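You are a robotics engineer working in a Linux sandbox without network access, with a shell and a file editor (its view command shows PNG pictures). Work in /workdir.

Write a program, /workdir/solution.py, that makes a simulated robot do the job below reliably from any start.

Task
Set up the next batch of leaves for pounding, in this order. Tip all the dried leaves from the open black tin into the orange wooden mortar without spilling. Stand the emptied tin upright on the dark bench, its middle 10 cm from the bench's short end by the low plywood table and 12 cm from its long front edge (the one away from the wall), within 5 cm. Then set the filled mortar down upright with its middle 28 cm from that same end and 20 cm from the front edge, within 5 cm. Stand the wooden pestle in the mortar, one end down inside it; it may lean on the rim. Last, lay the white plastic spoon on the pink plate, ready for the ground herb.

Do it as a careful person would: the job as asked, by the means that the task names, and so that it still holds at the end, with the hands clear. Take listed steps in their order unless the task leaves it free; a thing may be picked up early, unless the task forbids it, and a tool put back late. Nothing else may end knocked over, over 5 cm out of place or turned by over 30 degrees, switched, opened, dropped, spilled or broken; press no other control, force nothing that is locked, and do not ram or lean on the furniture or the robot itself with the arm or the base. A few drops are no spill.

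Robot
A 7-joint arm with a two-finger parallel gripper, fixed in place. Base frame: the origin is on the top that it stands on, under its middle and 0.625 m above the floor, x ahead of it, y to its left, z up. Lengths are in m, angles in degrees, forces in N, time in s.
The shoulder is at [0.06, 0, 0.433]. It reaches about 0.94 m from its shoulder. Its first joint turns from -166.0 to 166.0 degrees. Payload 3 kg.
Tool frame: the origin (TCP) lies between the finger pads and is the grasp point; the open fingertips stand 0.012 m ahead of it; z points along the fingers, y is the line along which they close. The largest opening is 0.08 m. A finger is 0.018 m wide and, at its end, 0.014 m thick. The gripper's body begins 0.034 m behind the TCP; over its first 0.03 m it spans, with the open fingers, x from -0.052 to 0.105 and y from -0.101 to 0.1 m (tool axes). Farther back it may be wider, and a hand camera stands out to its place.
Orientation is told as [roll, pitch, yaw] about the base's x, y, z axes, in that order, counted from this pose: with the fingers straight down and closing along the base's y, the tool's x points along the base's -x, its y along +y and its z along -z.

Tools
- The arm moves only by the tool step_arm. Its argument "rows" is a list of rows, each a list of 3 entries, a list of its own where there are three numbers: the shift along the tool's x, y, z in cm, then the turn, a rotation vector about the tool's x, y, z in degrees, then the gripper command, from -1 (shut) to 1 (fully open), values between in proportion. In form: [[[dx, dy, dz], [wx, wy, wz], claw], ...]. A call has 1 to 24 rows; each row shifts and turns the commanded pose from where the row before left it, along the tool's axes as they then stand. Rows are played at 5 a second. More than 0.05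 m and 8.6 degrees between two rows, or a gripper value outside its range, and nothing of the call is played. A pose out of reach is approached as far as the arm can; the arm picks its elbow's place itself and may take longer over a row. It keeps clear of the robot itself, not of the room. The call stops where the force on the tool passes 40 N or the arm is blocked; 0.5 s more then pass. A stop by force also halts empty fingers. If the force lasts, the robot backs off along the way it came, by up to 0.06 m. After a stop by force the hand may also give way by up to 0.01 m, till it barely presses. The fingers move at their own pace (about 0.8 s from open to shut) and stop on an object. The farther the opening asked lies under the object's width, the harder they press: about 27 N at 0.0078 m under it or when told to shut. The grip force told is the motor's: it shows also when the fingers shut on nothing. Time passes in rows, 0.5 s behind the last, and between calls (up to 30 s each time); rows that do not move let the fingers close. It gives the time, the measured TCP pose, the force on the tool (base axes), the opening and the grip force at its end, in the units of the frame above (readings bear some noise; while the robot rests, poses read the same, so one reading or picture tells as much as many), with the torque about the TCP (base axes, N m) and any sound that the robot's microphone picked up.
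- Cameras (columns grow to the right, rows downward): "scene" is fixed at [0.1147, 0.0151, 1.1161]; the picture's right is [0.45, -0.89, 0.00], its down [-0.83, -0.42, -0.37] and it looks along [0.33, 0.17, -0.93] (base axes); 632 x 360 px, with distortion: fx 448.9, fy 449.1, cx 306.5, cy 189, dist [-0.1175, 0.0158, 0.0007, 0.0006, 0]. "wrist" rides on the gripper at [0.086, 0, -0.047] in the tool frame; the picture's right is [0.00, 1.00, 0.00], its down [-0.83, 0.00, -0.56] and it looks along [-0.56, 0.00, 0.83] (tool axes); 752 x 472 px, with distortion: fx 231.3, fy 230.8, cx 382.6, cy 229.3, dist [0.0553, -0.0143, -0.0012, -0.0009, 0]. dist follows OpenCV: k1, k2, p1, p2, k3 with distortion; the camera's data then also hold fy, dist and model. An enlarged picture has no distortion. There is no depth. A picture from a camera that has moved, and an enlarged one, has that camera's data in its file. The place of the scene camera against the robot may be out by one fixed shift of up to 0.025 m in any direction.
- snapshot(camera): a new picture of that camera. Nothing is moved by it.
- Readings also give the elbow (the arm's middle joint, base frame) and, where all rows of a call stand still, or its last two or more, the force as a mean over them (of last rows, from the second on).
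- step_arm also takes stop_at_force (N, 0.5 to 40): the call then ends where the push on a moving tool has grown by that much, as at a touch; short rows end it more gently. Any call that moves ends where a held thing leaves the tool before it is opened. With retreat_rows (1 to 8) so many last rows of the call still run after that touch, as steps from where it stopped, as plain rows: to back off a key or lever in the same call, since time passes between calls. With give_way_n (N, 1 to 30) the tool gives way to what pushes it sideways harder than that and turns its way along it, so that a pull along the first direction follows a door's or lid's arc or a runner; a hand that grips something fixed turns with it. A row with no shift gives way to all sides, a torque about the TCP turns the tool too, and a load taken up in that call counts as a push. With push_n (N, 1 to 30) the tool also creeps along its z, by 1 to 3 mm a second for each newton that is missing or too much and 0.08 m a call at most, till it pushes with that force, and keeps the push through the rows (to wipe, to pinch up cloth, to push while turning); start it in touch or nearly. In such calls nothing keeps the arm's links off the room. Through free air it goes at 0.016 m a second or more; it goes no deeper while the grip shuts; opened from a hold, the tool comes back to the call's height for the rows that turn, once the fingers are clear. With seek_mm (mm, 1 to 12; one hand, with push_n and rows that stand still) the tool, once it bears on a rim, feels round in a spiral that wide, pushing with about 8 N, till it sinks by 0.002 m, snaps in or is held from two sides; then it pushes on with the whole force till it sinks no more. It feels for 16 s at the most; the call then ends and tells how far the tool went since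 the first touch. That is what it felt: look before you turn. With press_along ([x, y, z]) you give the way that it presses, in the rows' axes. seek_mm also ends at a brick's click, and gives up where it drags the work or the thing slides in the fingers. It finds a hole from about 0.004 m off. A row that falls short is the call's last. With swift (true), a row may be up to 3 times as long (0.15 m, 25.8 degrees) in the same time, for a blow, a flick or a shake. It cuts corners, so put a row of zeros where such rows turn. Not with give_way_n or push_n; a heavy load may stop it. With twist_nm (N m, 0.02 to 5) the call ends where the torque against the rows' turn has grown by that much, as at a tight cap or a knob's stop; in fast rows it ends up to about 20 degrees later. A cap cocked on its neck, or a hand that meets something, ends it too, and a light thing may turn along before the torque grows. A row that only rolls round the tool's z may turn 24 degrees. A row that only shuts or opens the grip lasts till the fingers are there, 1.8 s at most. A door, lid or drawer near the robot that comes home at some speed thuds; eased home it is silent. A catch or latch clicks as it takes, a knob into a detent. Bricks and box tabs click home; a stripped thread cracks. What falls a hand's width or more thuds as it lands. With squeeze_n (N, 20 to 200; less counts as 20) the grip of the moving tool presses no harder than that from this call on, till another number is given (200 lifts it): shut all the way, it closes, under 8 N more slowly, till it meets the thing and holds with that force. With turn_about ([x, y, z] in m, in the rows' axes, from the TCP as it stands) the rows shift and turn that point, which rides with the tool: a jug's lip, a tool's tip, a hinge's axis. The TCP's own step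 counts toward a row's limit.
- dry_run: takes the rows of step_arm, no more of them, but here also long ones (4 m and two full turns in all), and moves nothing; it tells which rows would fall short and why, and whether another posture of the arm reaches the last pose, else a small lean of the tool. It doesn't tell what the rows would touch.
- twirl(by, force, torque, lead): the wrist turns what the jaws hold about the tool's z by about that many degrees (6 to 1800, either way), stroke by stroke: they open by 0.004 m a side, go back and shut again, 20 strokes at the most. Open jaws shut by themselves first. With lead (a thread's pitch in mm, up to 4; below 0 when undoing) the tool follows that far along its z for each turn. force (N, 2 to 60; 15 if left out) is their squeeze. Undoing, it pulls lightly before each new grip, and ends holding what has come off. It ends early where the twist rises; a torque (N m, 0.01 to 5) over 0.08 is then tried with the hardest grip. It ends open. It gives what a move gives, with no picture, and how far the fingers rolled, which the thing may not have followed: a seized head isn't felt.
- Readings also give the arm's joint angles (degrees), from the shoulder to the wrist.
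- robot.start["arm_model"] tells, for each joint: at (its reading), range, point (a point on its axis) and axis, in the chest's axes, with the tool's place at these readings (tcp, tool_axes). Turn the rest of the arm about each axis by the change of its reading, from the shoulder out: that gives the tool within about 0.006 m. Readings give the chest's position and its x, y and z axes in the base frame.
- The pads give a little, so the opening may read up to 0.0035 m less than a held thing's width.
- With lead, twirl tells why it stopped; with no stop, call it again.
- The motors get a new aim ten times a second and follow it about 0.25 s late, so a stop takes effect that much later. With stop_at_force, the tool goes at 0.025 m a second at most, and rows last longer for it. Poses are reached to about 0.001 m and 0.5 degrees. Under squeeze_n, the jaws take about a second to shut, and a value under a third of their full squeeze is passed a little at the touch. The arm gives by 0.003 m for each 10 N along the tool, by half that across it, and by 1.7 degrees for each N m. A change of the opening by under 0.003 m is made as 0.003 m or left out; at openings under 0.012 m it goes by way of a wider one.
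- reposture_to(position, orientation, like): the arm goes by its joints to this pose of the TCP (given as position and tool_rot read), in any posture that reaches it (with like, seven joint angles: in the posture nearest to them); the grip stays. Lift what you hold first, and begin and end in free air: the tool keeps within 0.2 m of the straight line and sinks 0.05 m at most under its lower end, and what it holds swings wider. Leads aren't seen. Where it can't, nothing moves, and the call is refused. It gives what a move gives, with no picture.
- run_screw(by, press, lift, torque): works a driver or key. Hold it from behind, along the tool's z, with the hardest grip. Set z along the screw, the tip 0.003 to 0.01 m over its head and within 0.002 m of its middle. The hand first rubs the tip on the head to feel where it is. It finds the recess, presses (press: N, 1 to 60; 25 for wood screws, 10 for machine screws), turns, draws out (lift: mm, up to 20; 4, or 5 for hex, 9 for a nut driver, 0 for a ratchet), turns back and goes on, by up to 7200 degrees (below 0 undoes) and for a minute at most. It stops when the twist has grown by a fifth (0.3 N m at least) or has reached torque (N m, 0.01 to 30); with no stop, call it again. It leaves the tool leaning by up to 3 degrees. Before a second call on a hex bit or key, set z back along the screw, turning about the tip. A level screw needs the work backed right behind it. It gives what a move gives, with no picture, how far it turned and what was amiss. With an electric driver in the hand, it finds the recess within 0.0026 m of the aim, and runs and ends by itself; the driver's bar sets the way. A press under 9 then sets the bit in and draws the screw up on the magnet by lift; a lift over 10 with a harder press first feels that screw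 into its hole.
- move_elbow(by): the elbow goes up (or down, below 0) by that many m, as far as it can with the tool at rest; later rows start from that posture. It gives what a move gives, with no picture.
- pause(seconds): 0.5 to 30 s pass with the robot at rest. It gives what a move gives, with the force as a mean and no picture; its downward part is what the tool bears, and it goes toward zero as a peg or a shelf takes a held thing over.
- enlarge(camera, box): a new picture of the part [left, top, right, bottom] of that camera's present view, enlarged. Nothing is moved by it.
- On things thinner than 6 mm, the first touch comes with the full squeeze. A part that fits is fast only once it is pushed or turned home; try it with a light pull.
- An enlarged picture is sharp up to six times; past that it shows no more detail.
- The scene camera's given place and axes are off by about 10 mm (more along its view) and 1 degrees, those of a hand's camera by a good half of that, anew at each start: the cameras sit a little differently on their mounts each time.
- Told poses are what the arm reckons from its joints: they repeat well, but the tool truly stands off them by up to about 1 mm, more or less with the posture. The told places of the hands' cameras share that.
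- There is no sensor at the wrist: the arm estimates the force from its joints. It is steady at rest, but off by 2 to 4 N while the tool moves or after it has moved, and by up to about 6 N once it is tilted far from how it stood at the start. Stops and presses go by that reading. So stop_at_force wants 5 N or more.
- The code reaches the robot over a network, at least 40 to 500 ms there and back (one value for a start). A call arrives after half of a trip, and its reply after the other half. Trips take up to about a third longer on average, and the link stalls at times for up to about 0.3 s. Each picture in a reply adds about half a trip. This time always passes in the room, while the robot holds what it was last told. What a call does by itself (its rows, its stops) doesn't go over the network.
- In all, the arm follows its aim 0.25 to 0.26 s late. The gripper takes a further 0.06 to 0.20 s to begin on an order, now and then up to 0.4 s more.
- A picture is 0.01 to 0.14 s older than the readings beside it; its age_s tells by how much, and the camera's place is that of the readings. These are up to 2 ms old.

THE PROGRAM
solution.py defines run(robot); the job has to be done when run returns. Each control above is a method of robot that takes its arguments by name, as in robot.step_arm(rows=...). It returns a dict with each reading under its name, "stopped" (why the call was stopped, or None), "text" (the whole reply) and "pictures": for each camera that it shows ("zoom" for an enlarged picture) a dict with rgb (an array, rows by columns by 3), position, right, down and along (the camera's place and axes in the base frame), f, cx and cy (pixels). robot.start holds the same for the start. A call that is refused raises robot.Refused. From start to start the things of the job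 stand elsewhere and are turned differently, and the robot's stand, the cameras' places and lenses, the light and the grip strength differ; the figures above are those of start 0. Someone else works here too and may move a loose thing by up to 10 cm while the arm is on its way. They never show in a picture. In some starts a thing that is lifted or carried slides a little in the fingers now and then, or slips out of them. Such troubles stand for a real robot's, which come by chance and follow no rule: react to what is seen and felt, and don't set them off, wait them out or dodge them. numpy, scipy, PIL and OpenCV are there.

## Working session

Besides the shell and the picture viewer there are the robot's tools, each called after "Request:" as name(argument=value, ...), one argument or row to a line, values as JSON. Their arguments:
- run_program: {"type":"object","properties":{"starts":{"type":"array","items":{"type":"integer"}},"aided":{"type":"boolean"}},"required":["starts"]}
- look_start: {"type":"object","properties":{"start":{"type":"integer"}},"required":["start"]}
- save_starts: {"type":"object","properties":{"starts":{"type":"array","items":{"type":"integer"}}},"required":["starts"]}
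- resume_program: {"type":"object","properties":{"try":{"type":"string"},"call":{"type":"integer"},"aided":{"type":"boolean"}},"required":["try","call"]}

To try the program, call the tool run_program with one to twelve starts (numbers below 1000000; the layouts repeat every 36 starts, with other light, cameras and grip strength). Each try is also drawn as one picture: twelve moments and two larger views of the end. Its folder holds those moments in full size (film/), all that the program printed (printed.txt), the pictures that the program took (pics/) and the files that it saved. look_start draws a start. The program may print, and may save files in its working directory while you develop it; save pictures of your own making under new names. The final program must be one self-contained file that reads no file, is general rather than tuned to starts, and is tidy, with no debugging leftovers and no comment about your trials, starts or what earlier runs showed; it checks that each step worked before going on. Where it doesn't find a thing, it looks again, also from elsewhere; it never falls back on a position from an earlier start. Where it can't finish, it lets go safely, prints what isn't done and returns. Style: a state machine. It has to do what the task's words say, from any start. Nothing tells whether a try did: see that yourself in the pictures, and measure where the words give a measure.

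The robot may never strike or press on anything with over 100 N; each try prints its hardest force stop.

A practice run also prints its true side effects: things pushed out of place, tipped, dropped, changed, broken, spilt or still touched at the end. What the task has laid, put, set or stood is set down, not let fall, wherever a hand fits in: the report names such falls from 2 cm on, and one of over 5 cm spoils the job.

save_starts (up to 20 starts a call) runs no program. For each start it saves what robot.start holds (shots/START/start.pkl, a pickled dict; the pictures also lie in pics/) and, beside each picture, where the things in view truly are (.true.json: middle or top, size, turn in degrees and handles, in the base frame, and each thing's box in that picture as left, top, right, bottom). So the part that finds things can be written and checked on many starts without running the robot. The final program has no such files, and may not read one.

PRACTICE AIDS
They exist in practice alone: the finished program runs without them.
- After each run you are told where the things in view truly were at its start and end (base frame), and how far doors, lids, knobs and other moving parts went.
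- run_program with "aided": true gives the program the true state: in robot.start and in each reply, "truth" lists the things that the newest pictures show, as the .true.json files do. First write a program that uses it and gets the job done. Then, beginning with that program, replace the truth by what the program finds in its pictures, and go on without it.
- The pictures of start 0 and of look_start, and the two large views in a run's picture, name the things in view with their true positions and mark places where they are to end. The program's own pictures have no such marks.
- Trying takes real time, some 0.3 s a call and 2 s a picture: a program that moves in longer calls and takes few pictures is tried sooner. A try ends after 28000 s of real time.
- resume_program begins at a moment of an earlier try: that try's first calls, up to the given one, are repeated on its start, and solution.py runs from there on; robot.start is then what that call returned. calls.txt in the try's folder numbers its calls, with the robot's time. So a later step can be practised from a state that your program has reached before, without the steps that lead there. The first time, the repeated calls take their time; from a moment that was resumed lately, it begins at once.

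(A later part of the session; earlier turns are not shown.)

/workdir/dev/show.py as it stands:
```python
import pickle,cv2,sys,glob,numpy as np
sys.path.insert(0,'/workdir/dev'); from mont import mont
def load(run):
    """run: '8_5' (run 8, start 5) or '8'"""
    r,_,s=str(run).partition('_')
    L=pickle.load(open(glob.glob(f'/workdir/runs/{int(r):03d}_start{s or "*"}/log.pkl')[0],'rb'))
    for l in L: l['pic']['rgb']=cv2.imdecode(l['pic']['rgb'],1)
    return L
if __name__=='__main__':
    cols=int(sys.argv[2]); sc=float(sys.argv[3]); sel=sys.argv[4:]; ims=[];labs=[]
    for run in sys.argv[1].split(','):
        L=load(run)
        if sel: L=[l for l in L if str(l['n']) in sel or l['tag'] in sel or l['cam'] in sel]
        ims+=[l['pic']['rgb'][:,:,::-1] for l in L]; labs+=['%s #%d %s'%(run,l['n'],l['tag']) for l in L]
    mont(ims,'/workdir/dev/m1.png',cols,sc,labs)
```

View /workdir/dev/m1.png

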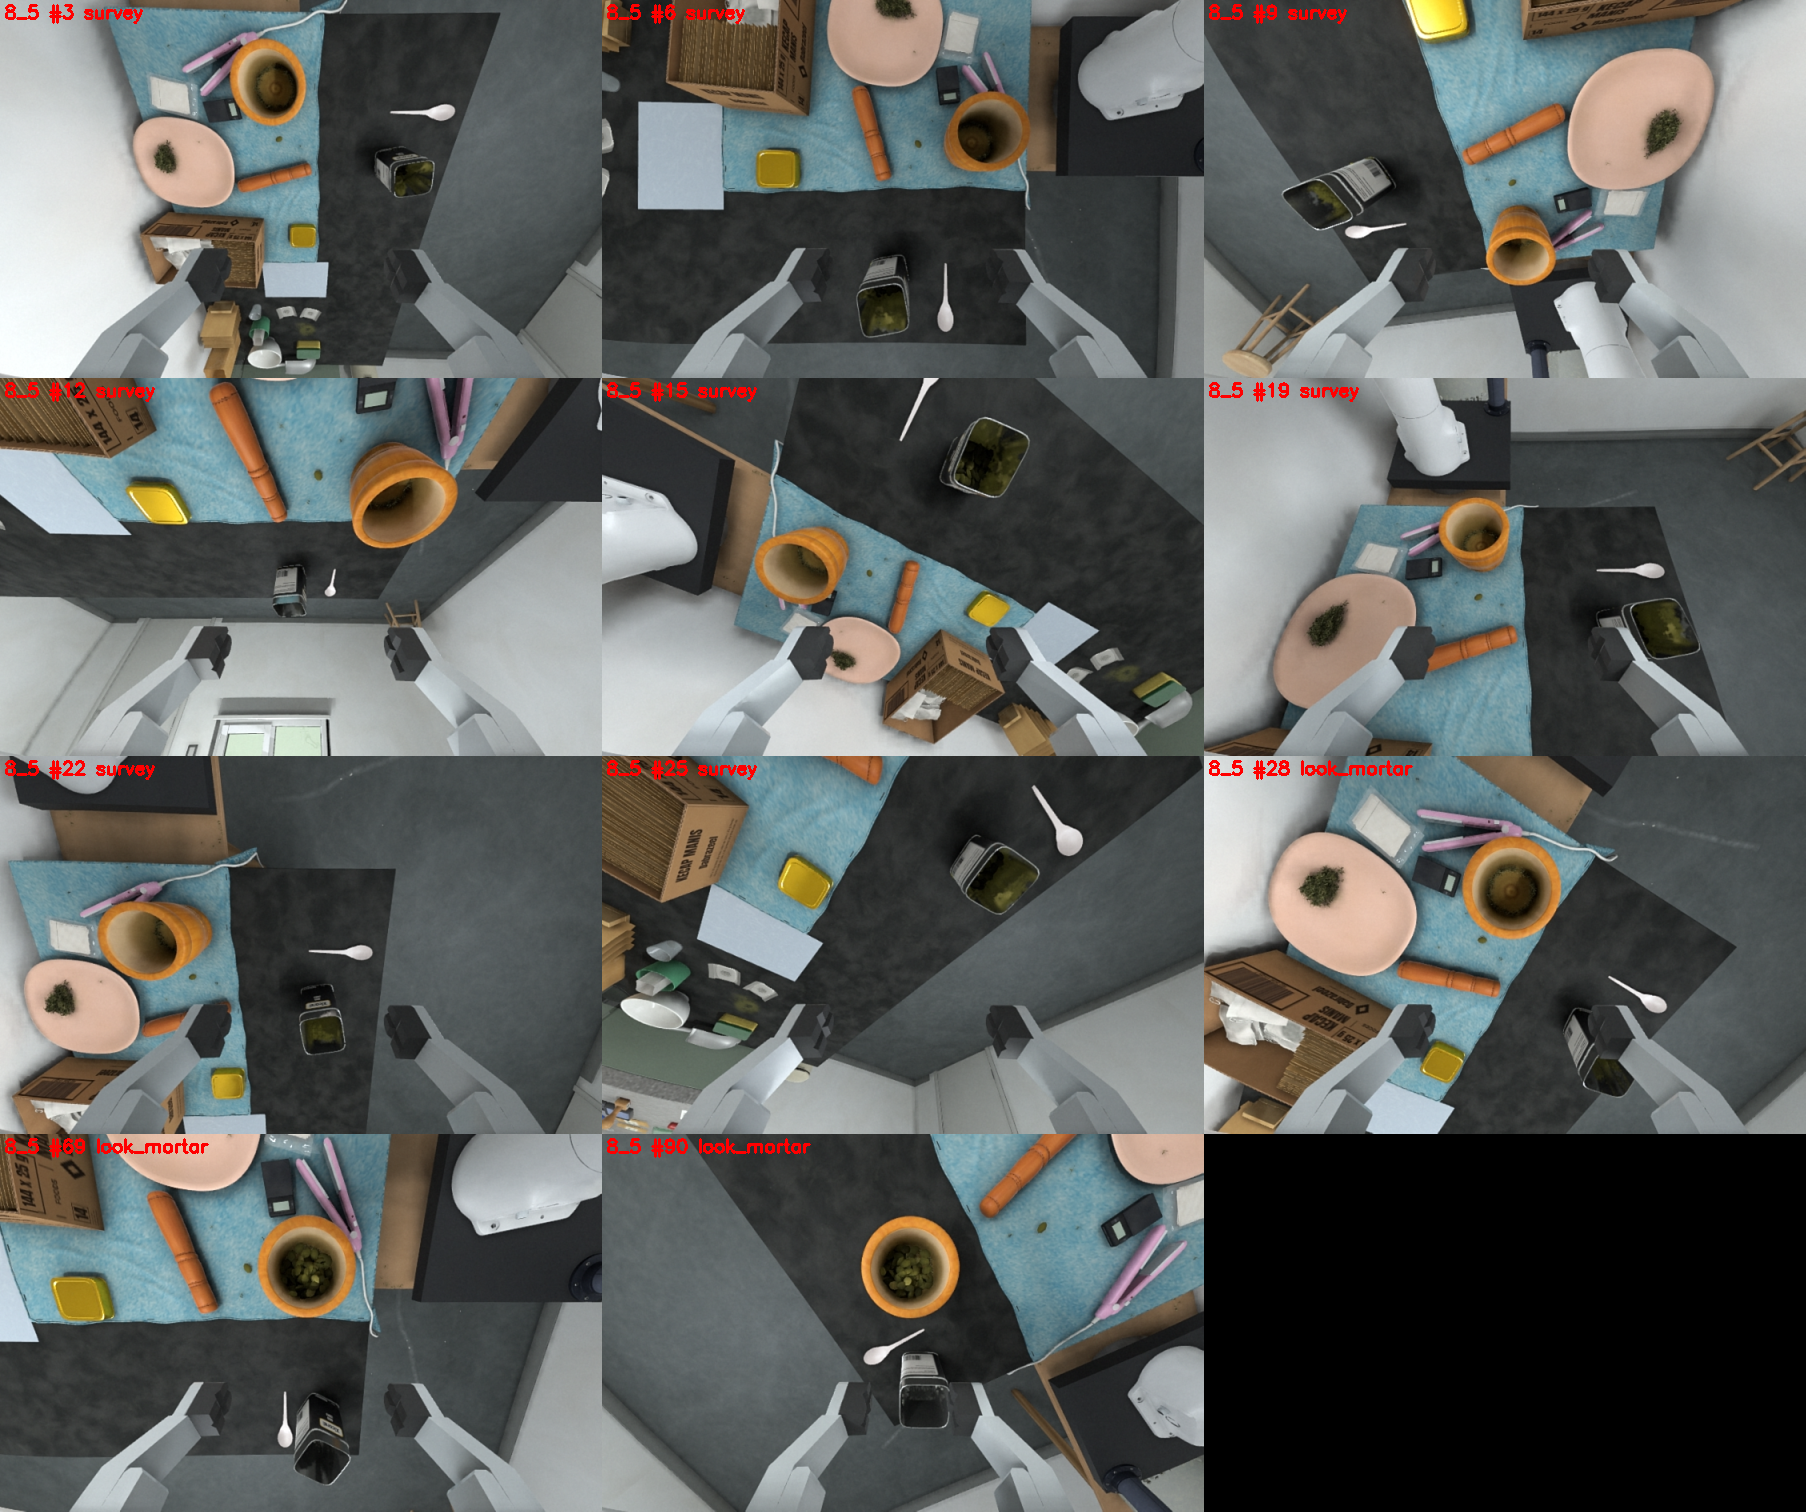

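```bash
cd /workdir && python dev/show.py 8_19 3 0.8 look_tin look_tinz pre_tin near_tin grip_tin up_tin p0 p55 p100 p150 back over_tin
```

```text
(no output)
```

View /workdir/dev/m1.png

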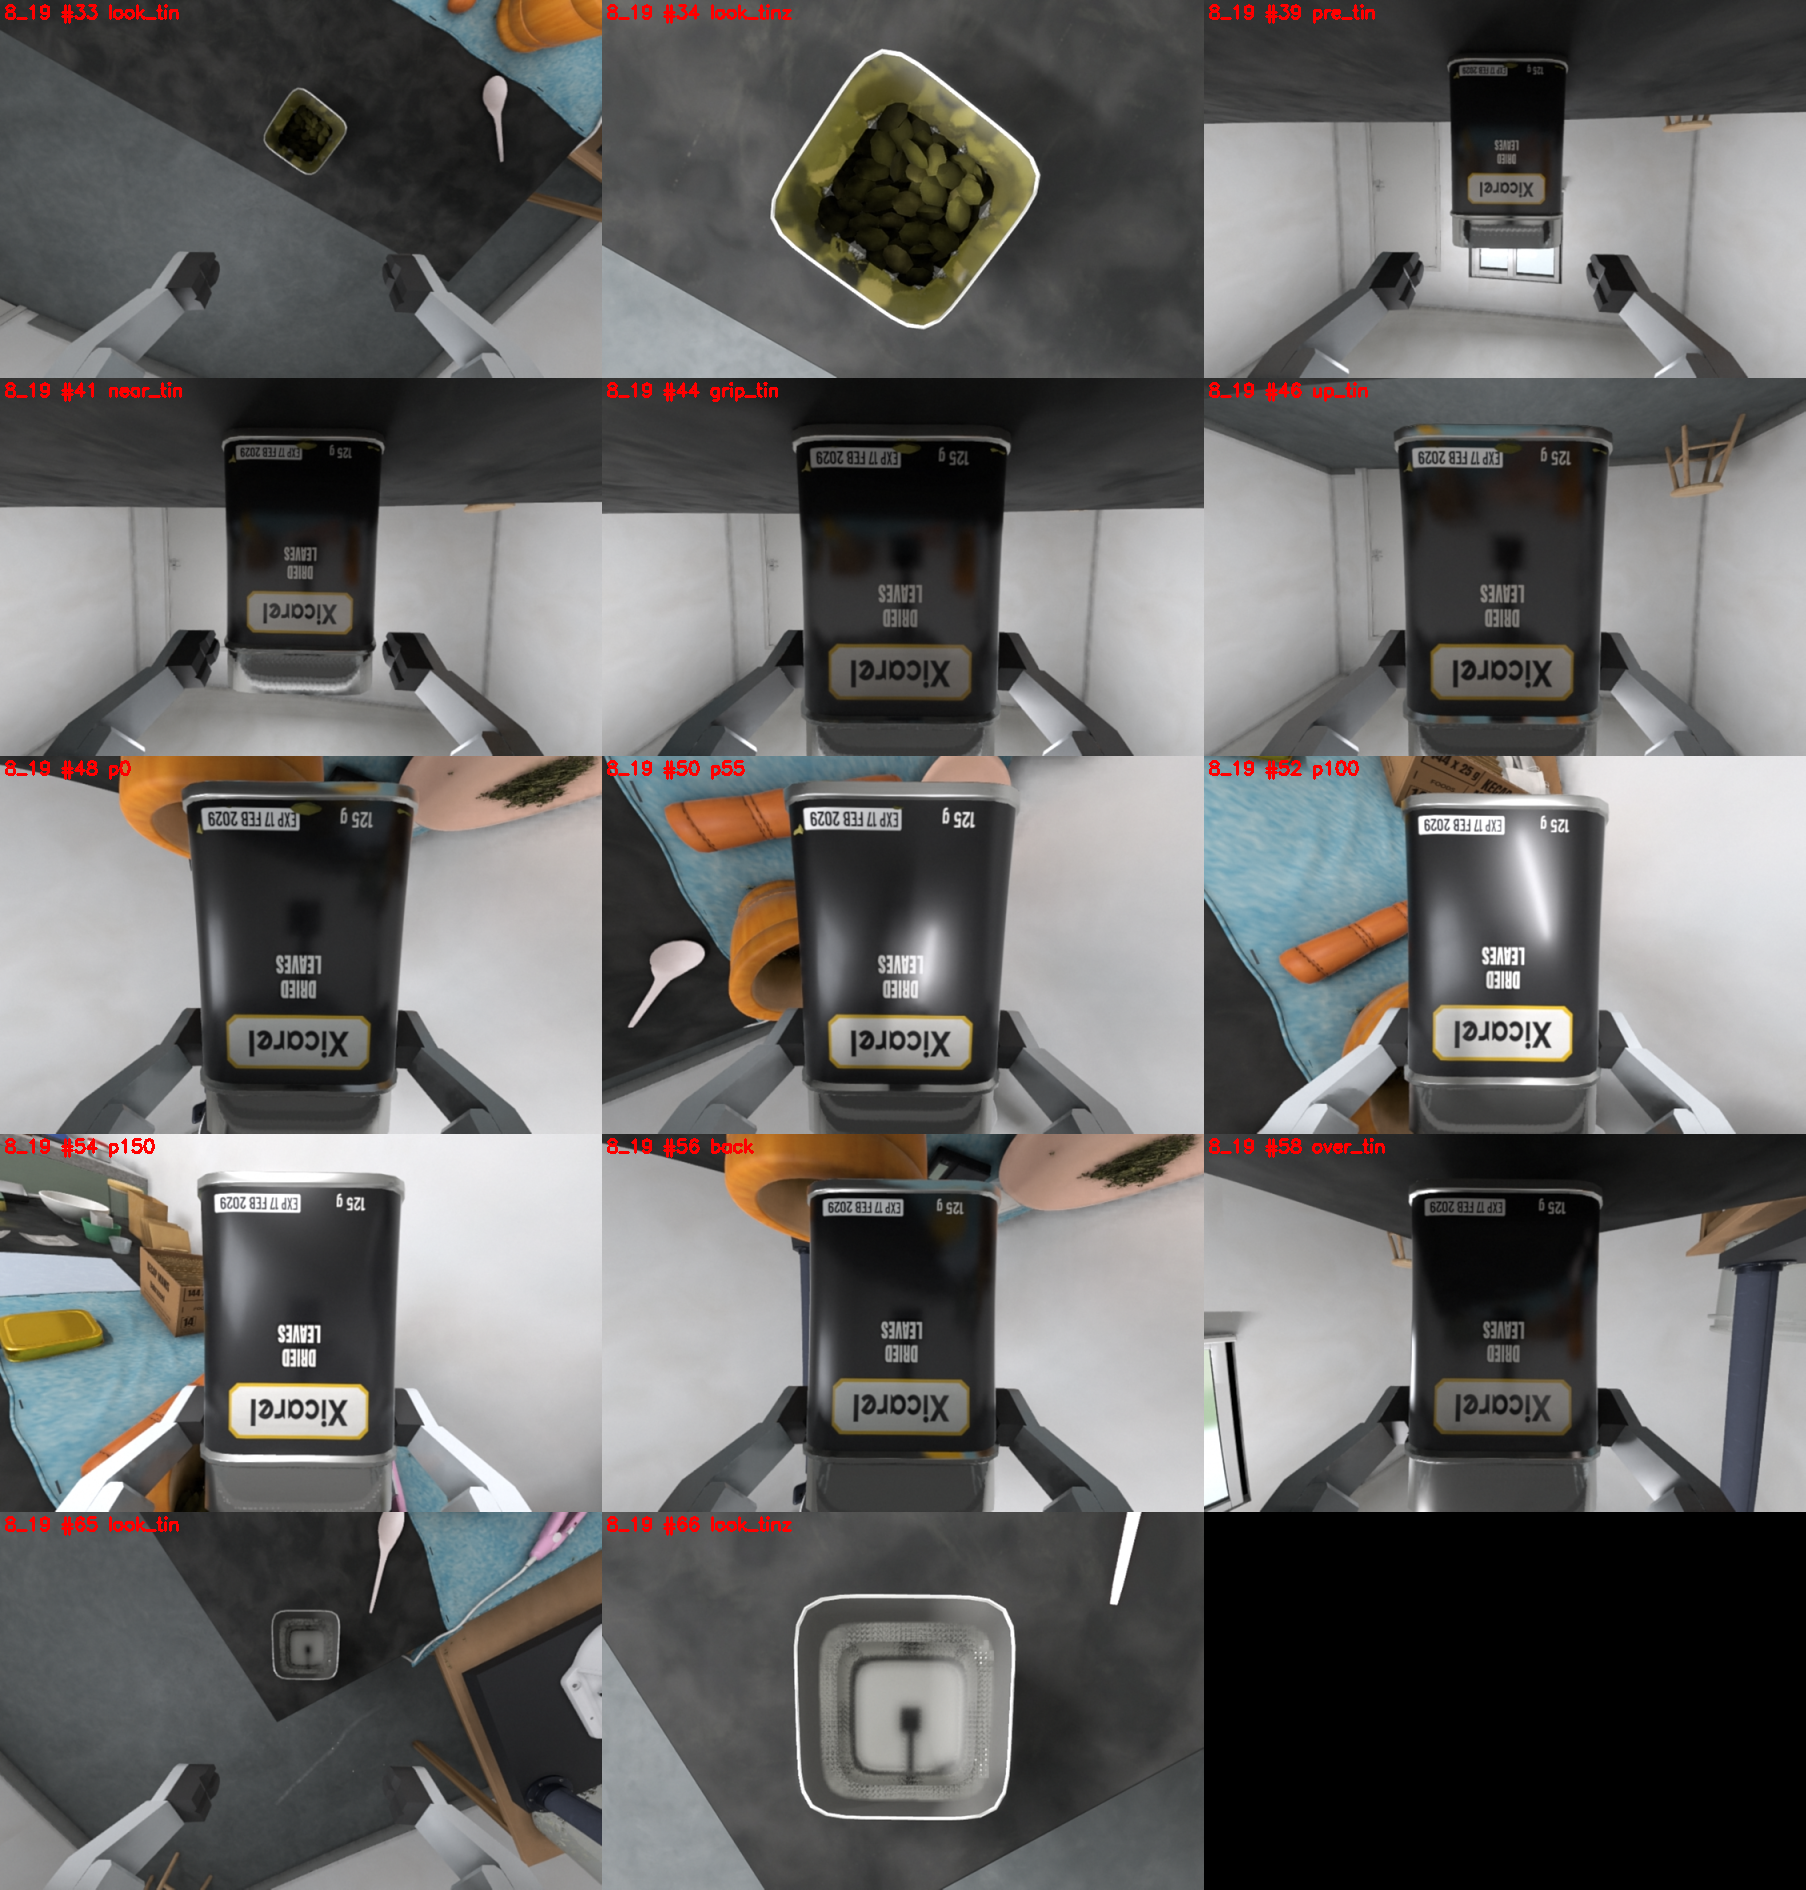

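```bash
cd /workdir && python dev/show.py 8_5,8_29,8_7,8_23,8_11,8_34,8_6 5 0.48 pre_tin near_tin grip_tin p0 p100; cp dev/m1.png dev/m2.png; python dev/show.py 8_23 4 0.6 hi_mortar pre_mortar over_mortar look_pestle hi_pestle pre_pestle grip_pestle up_pestle over_pestle down_pestle left_pestle look_standing look_plate look_spoon pre_spoon grip_spoon up_spoon over_spoon
```

```text
(no output)
```

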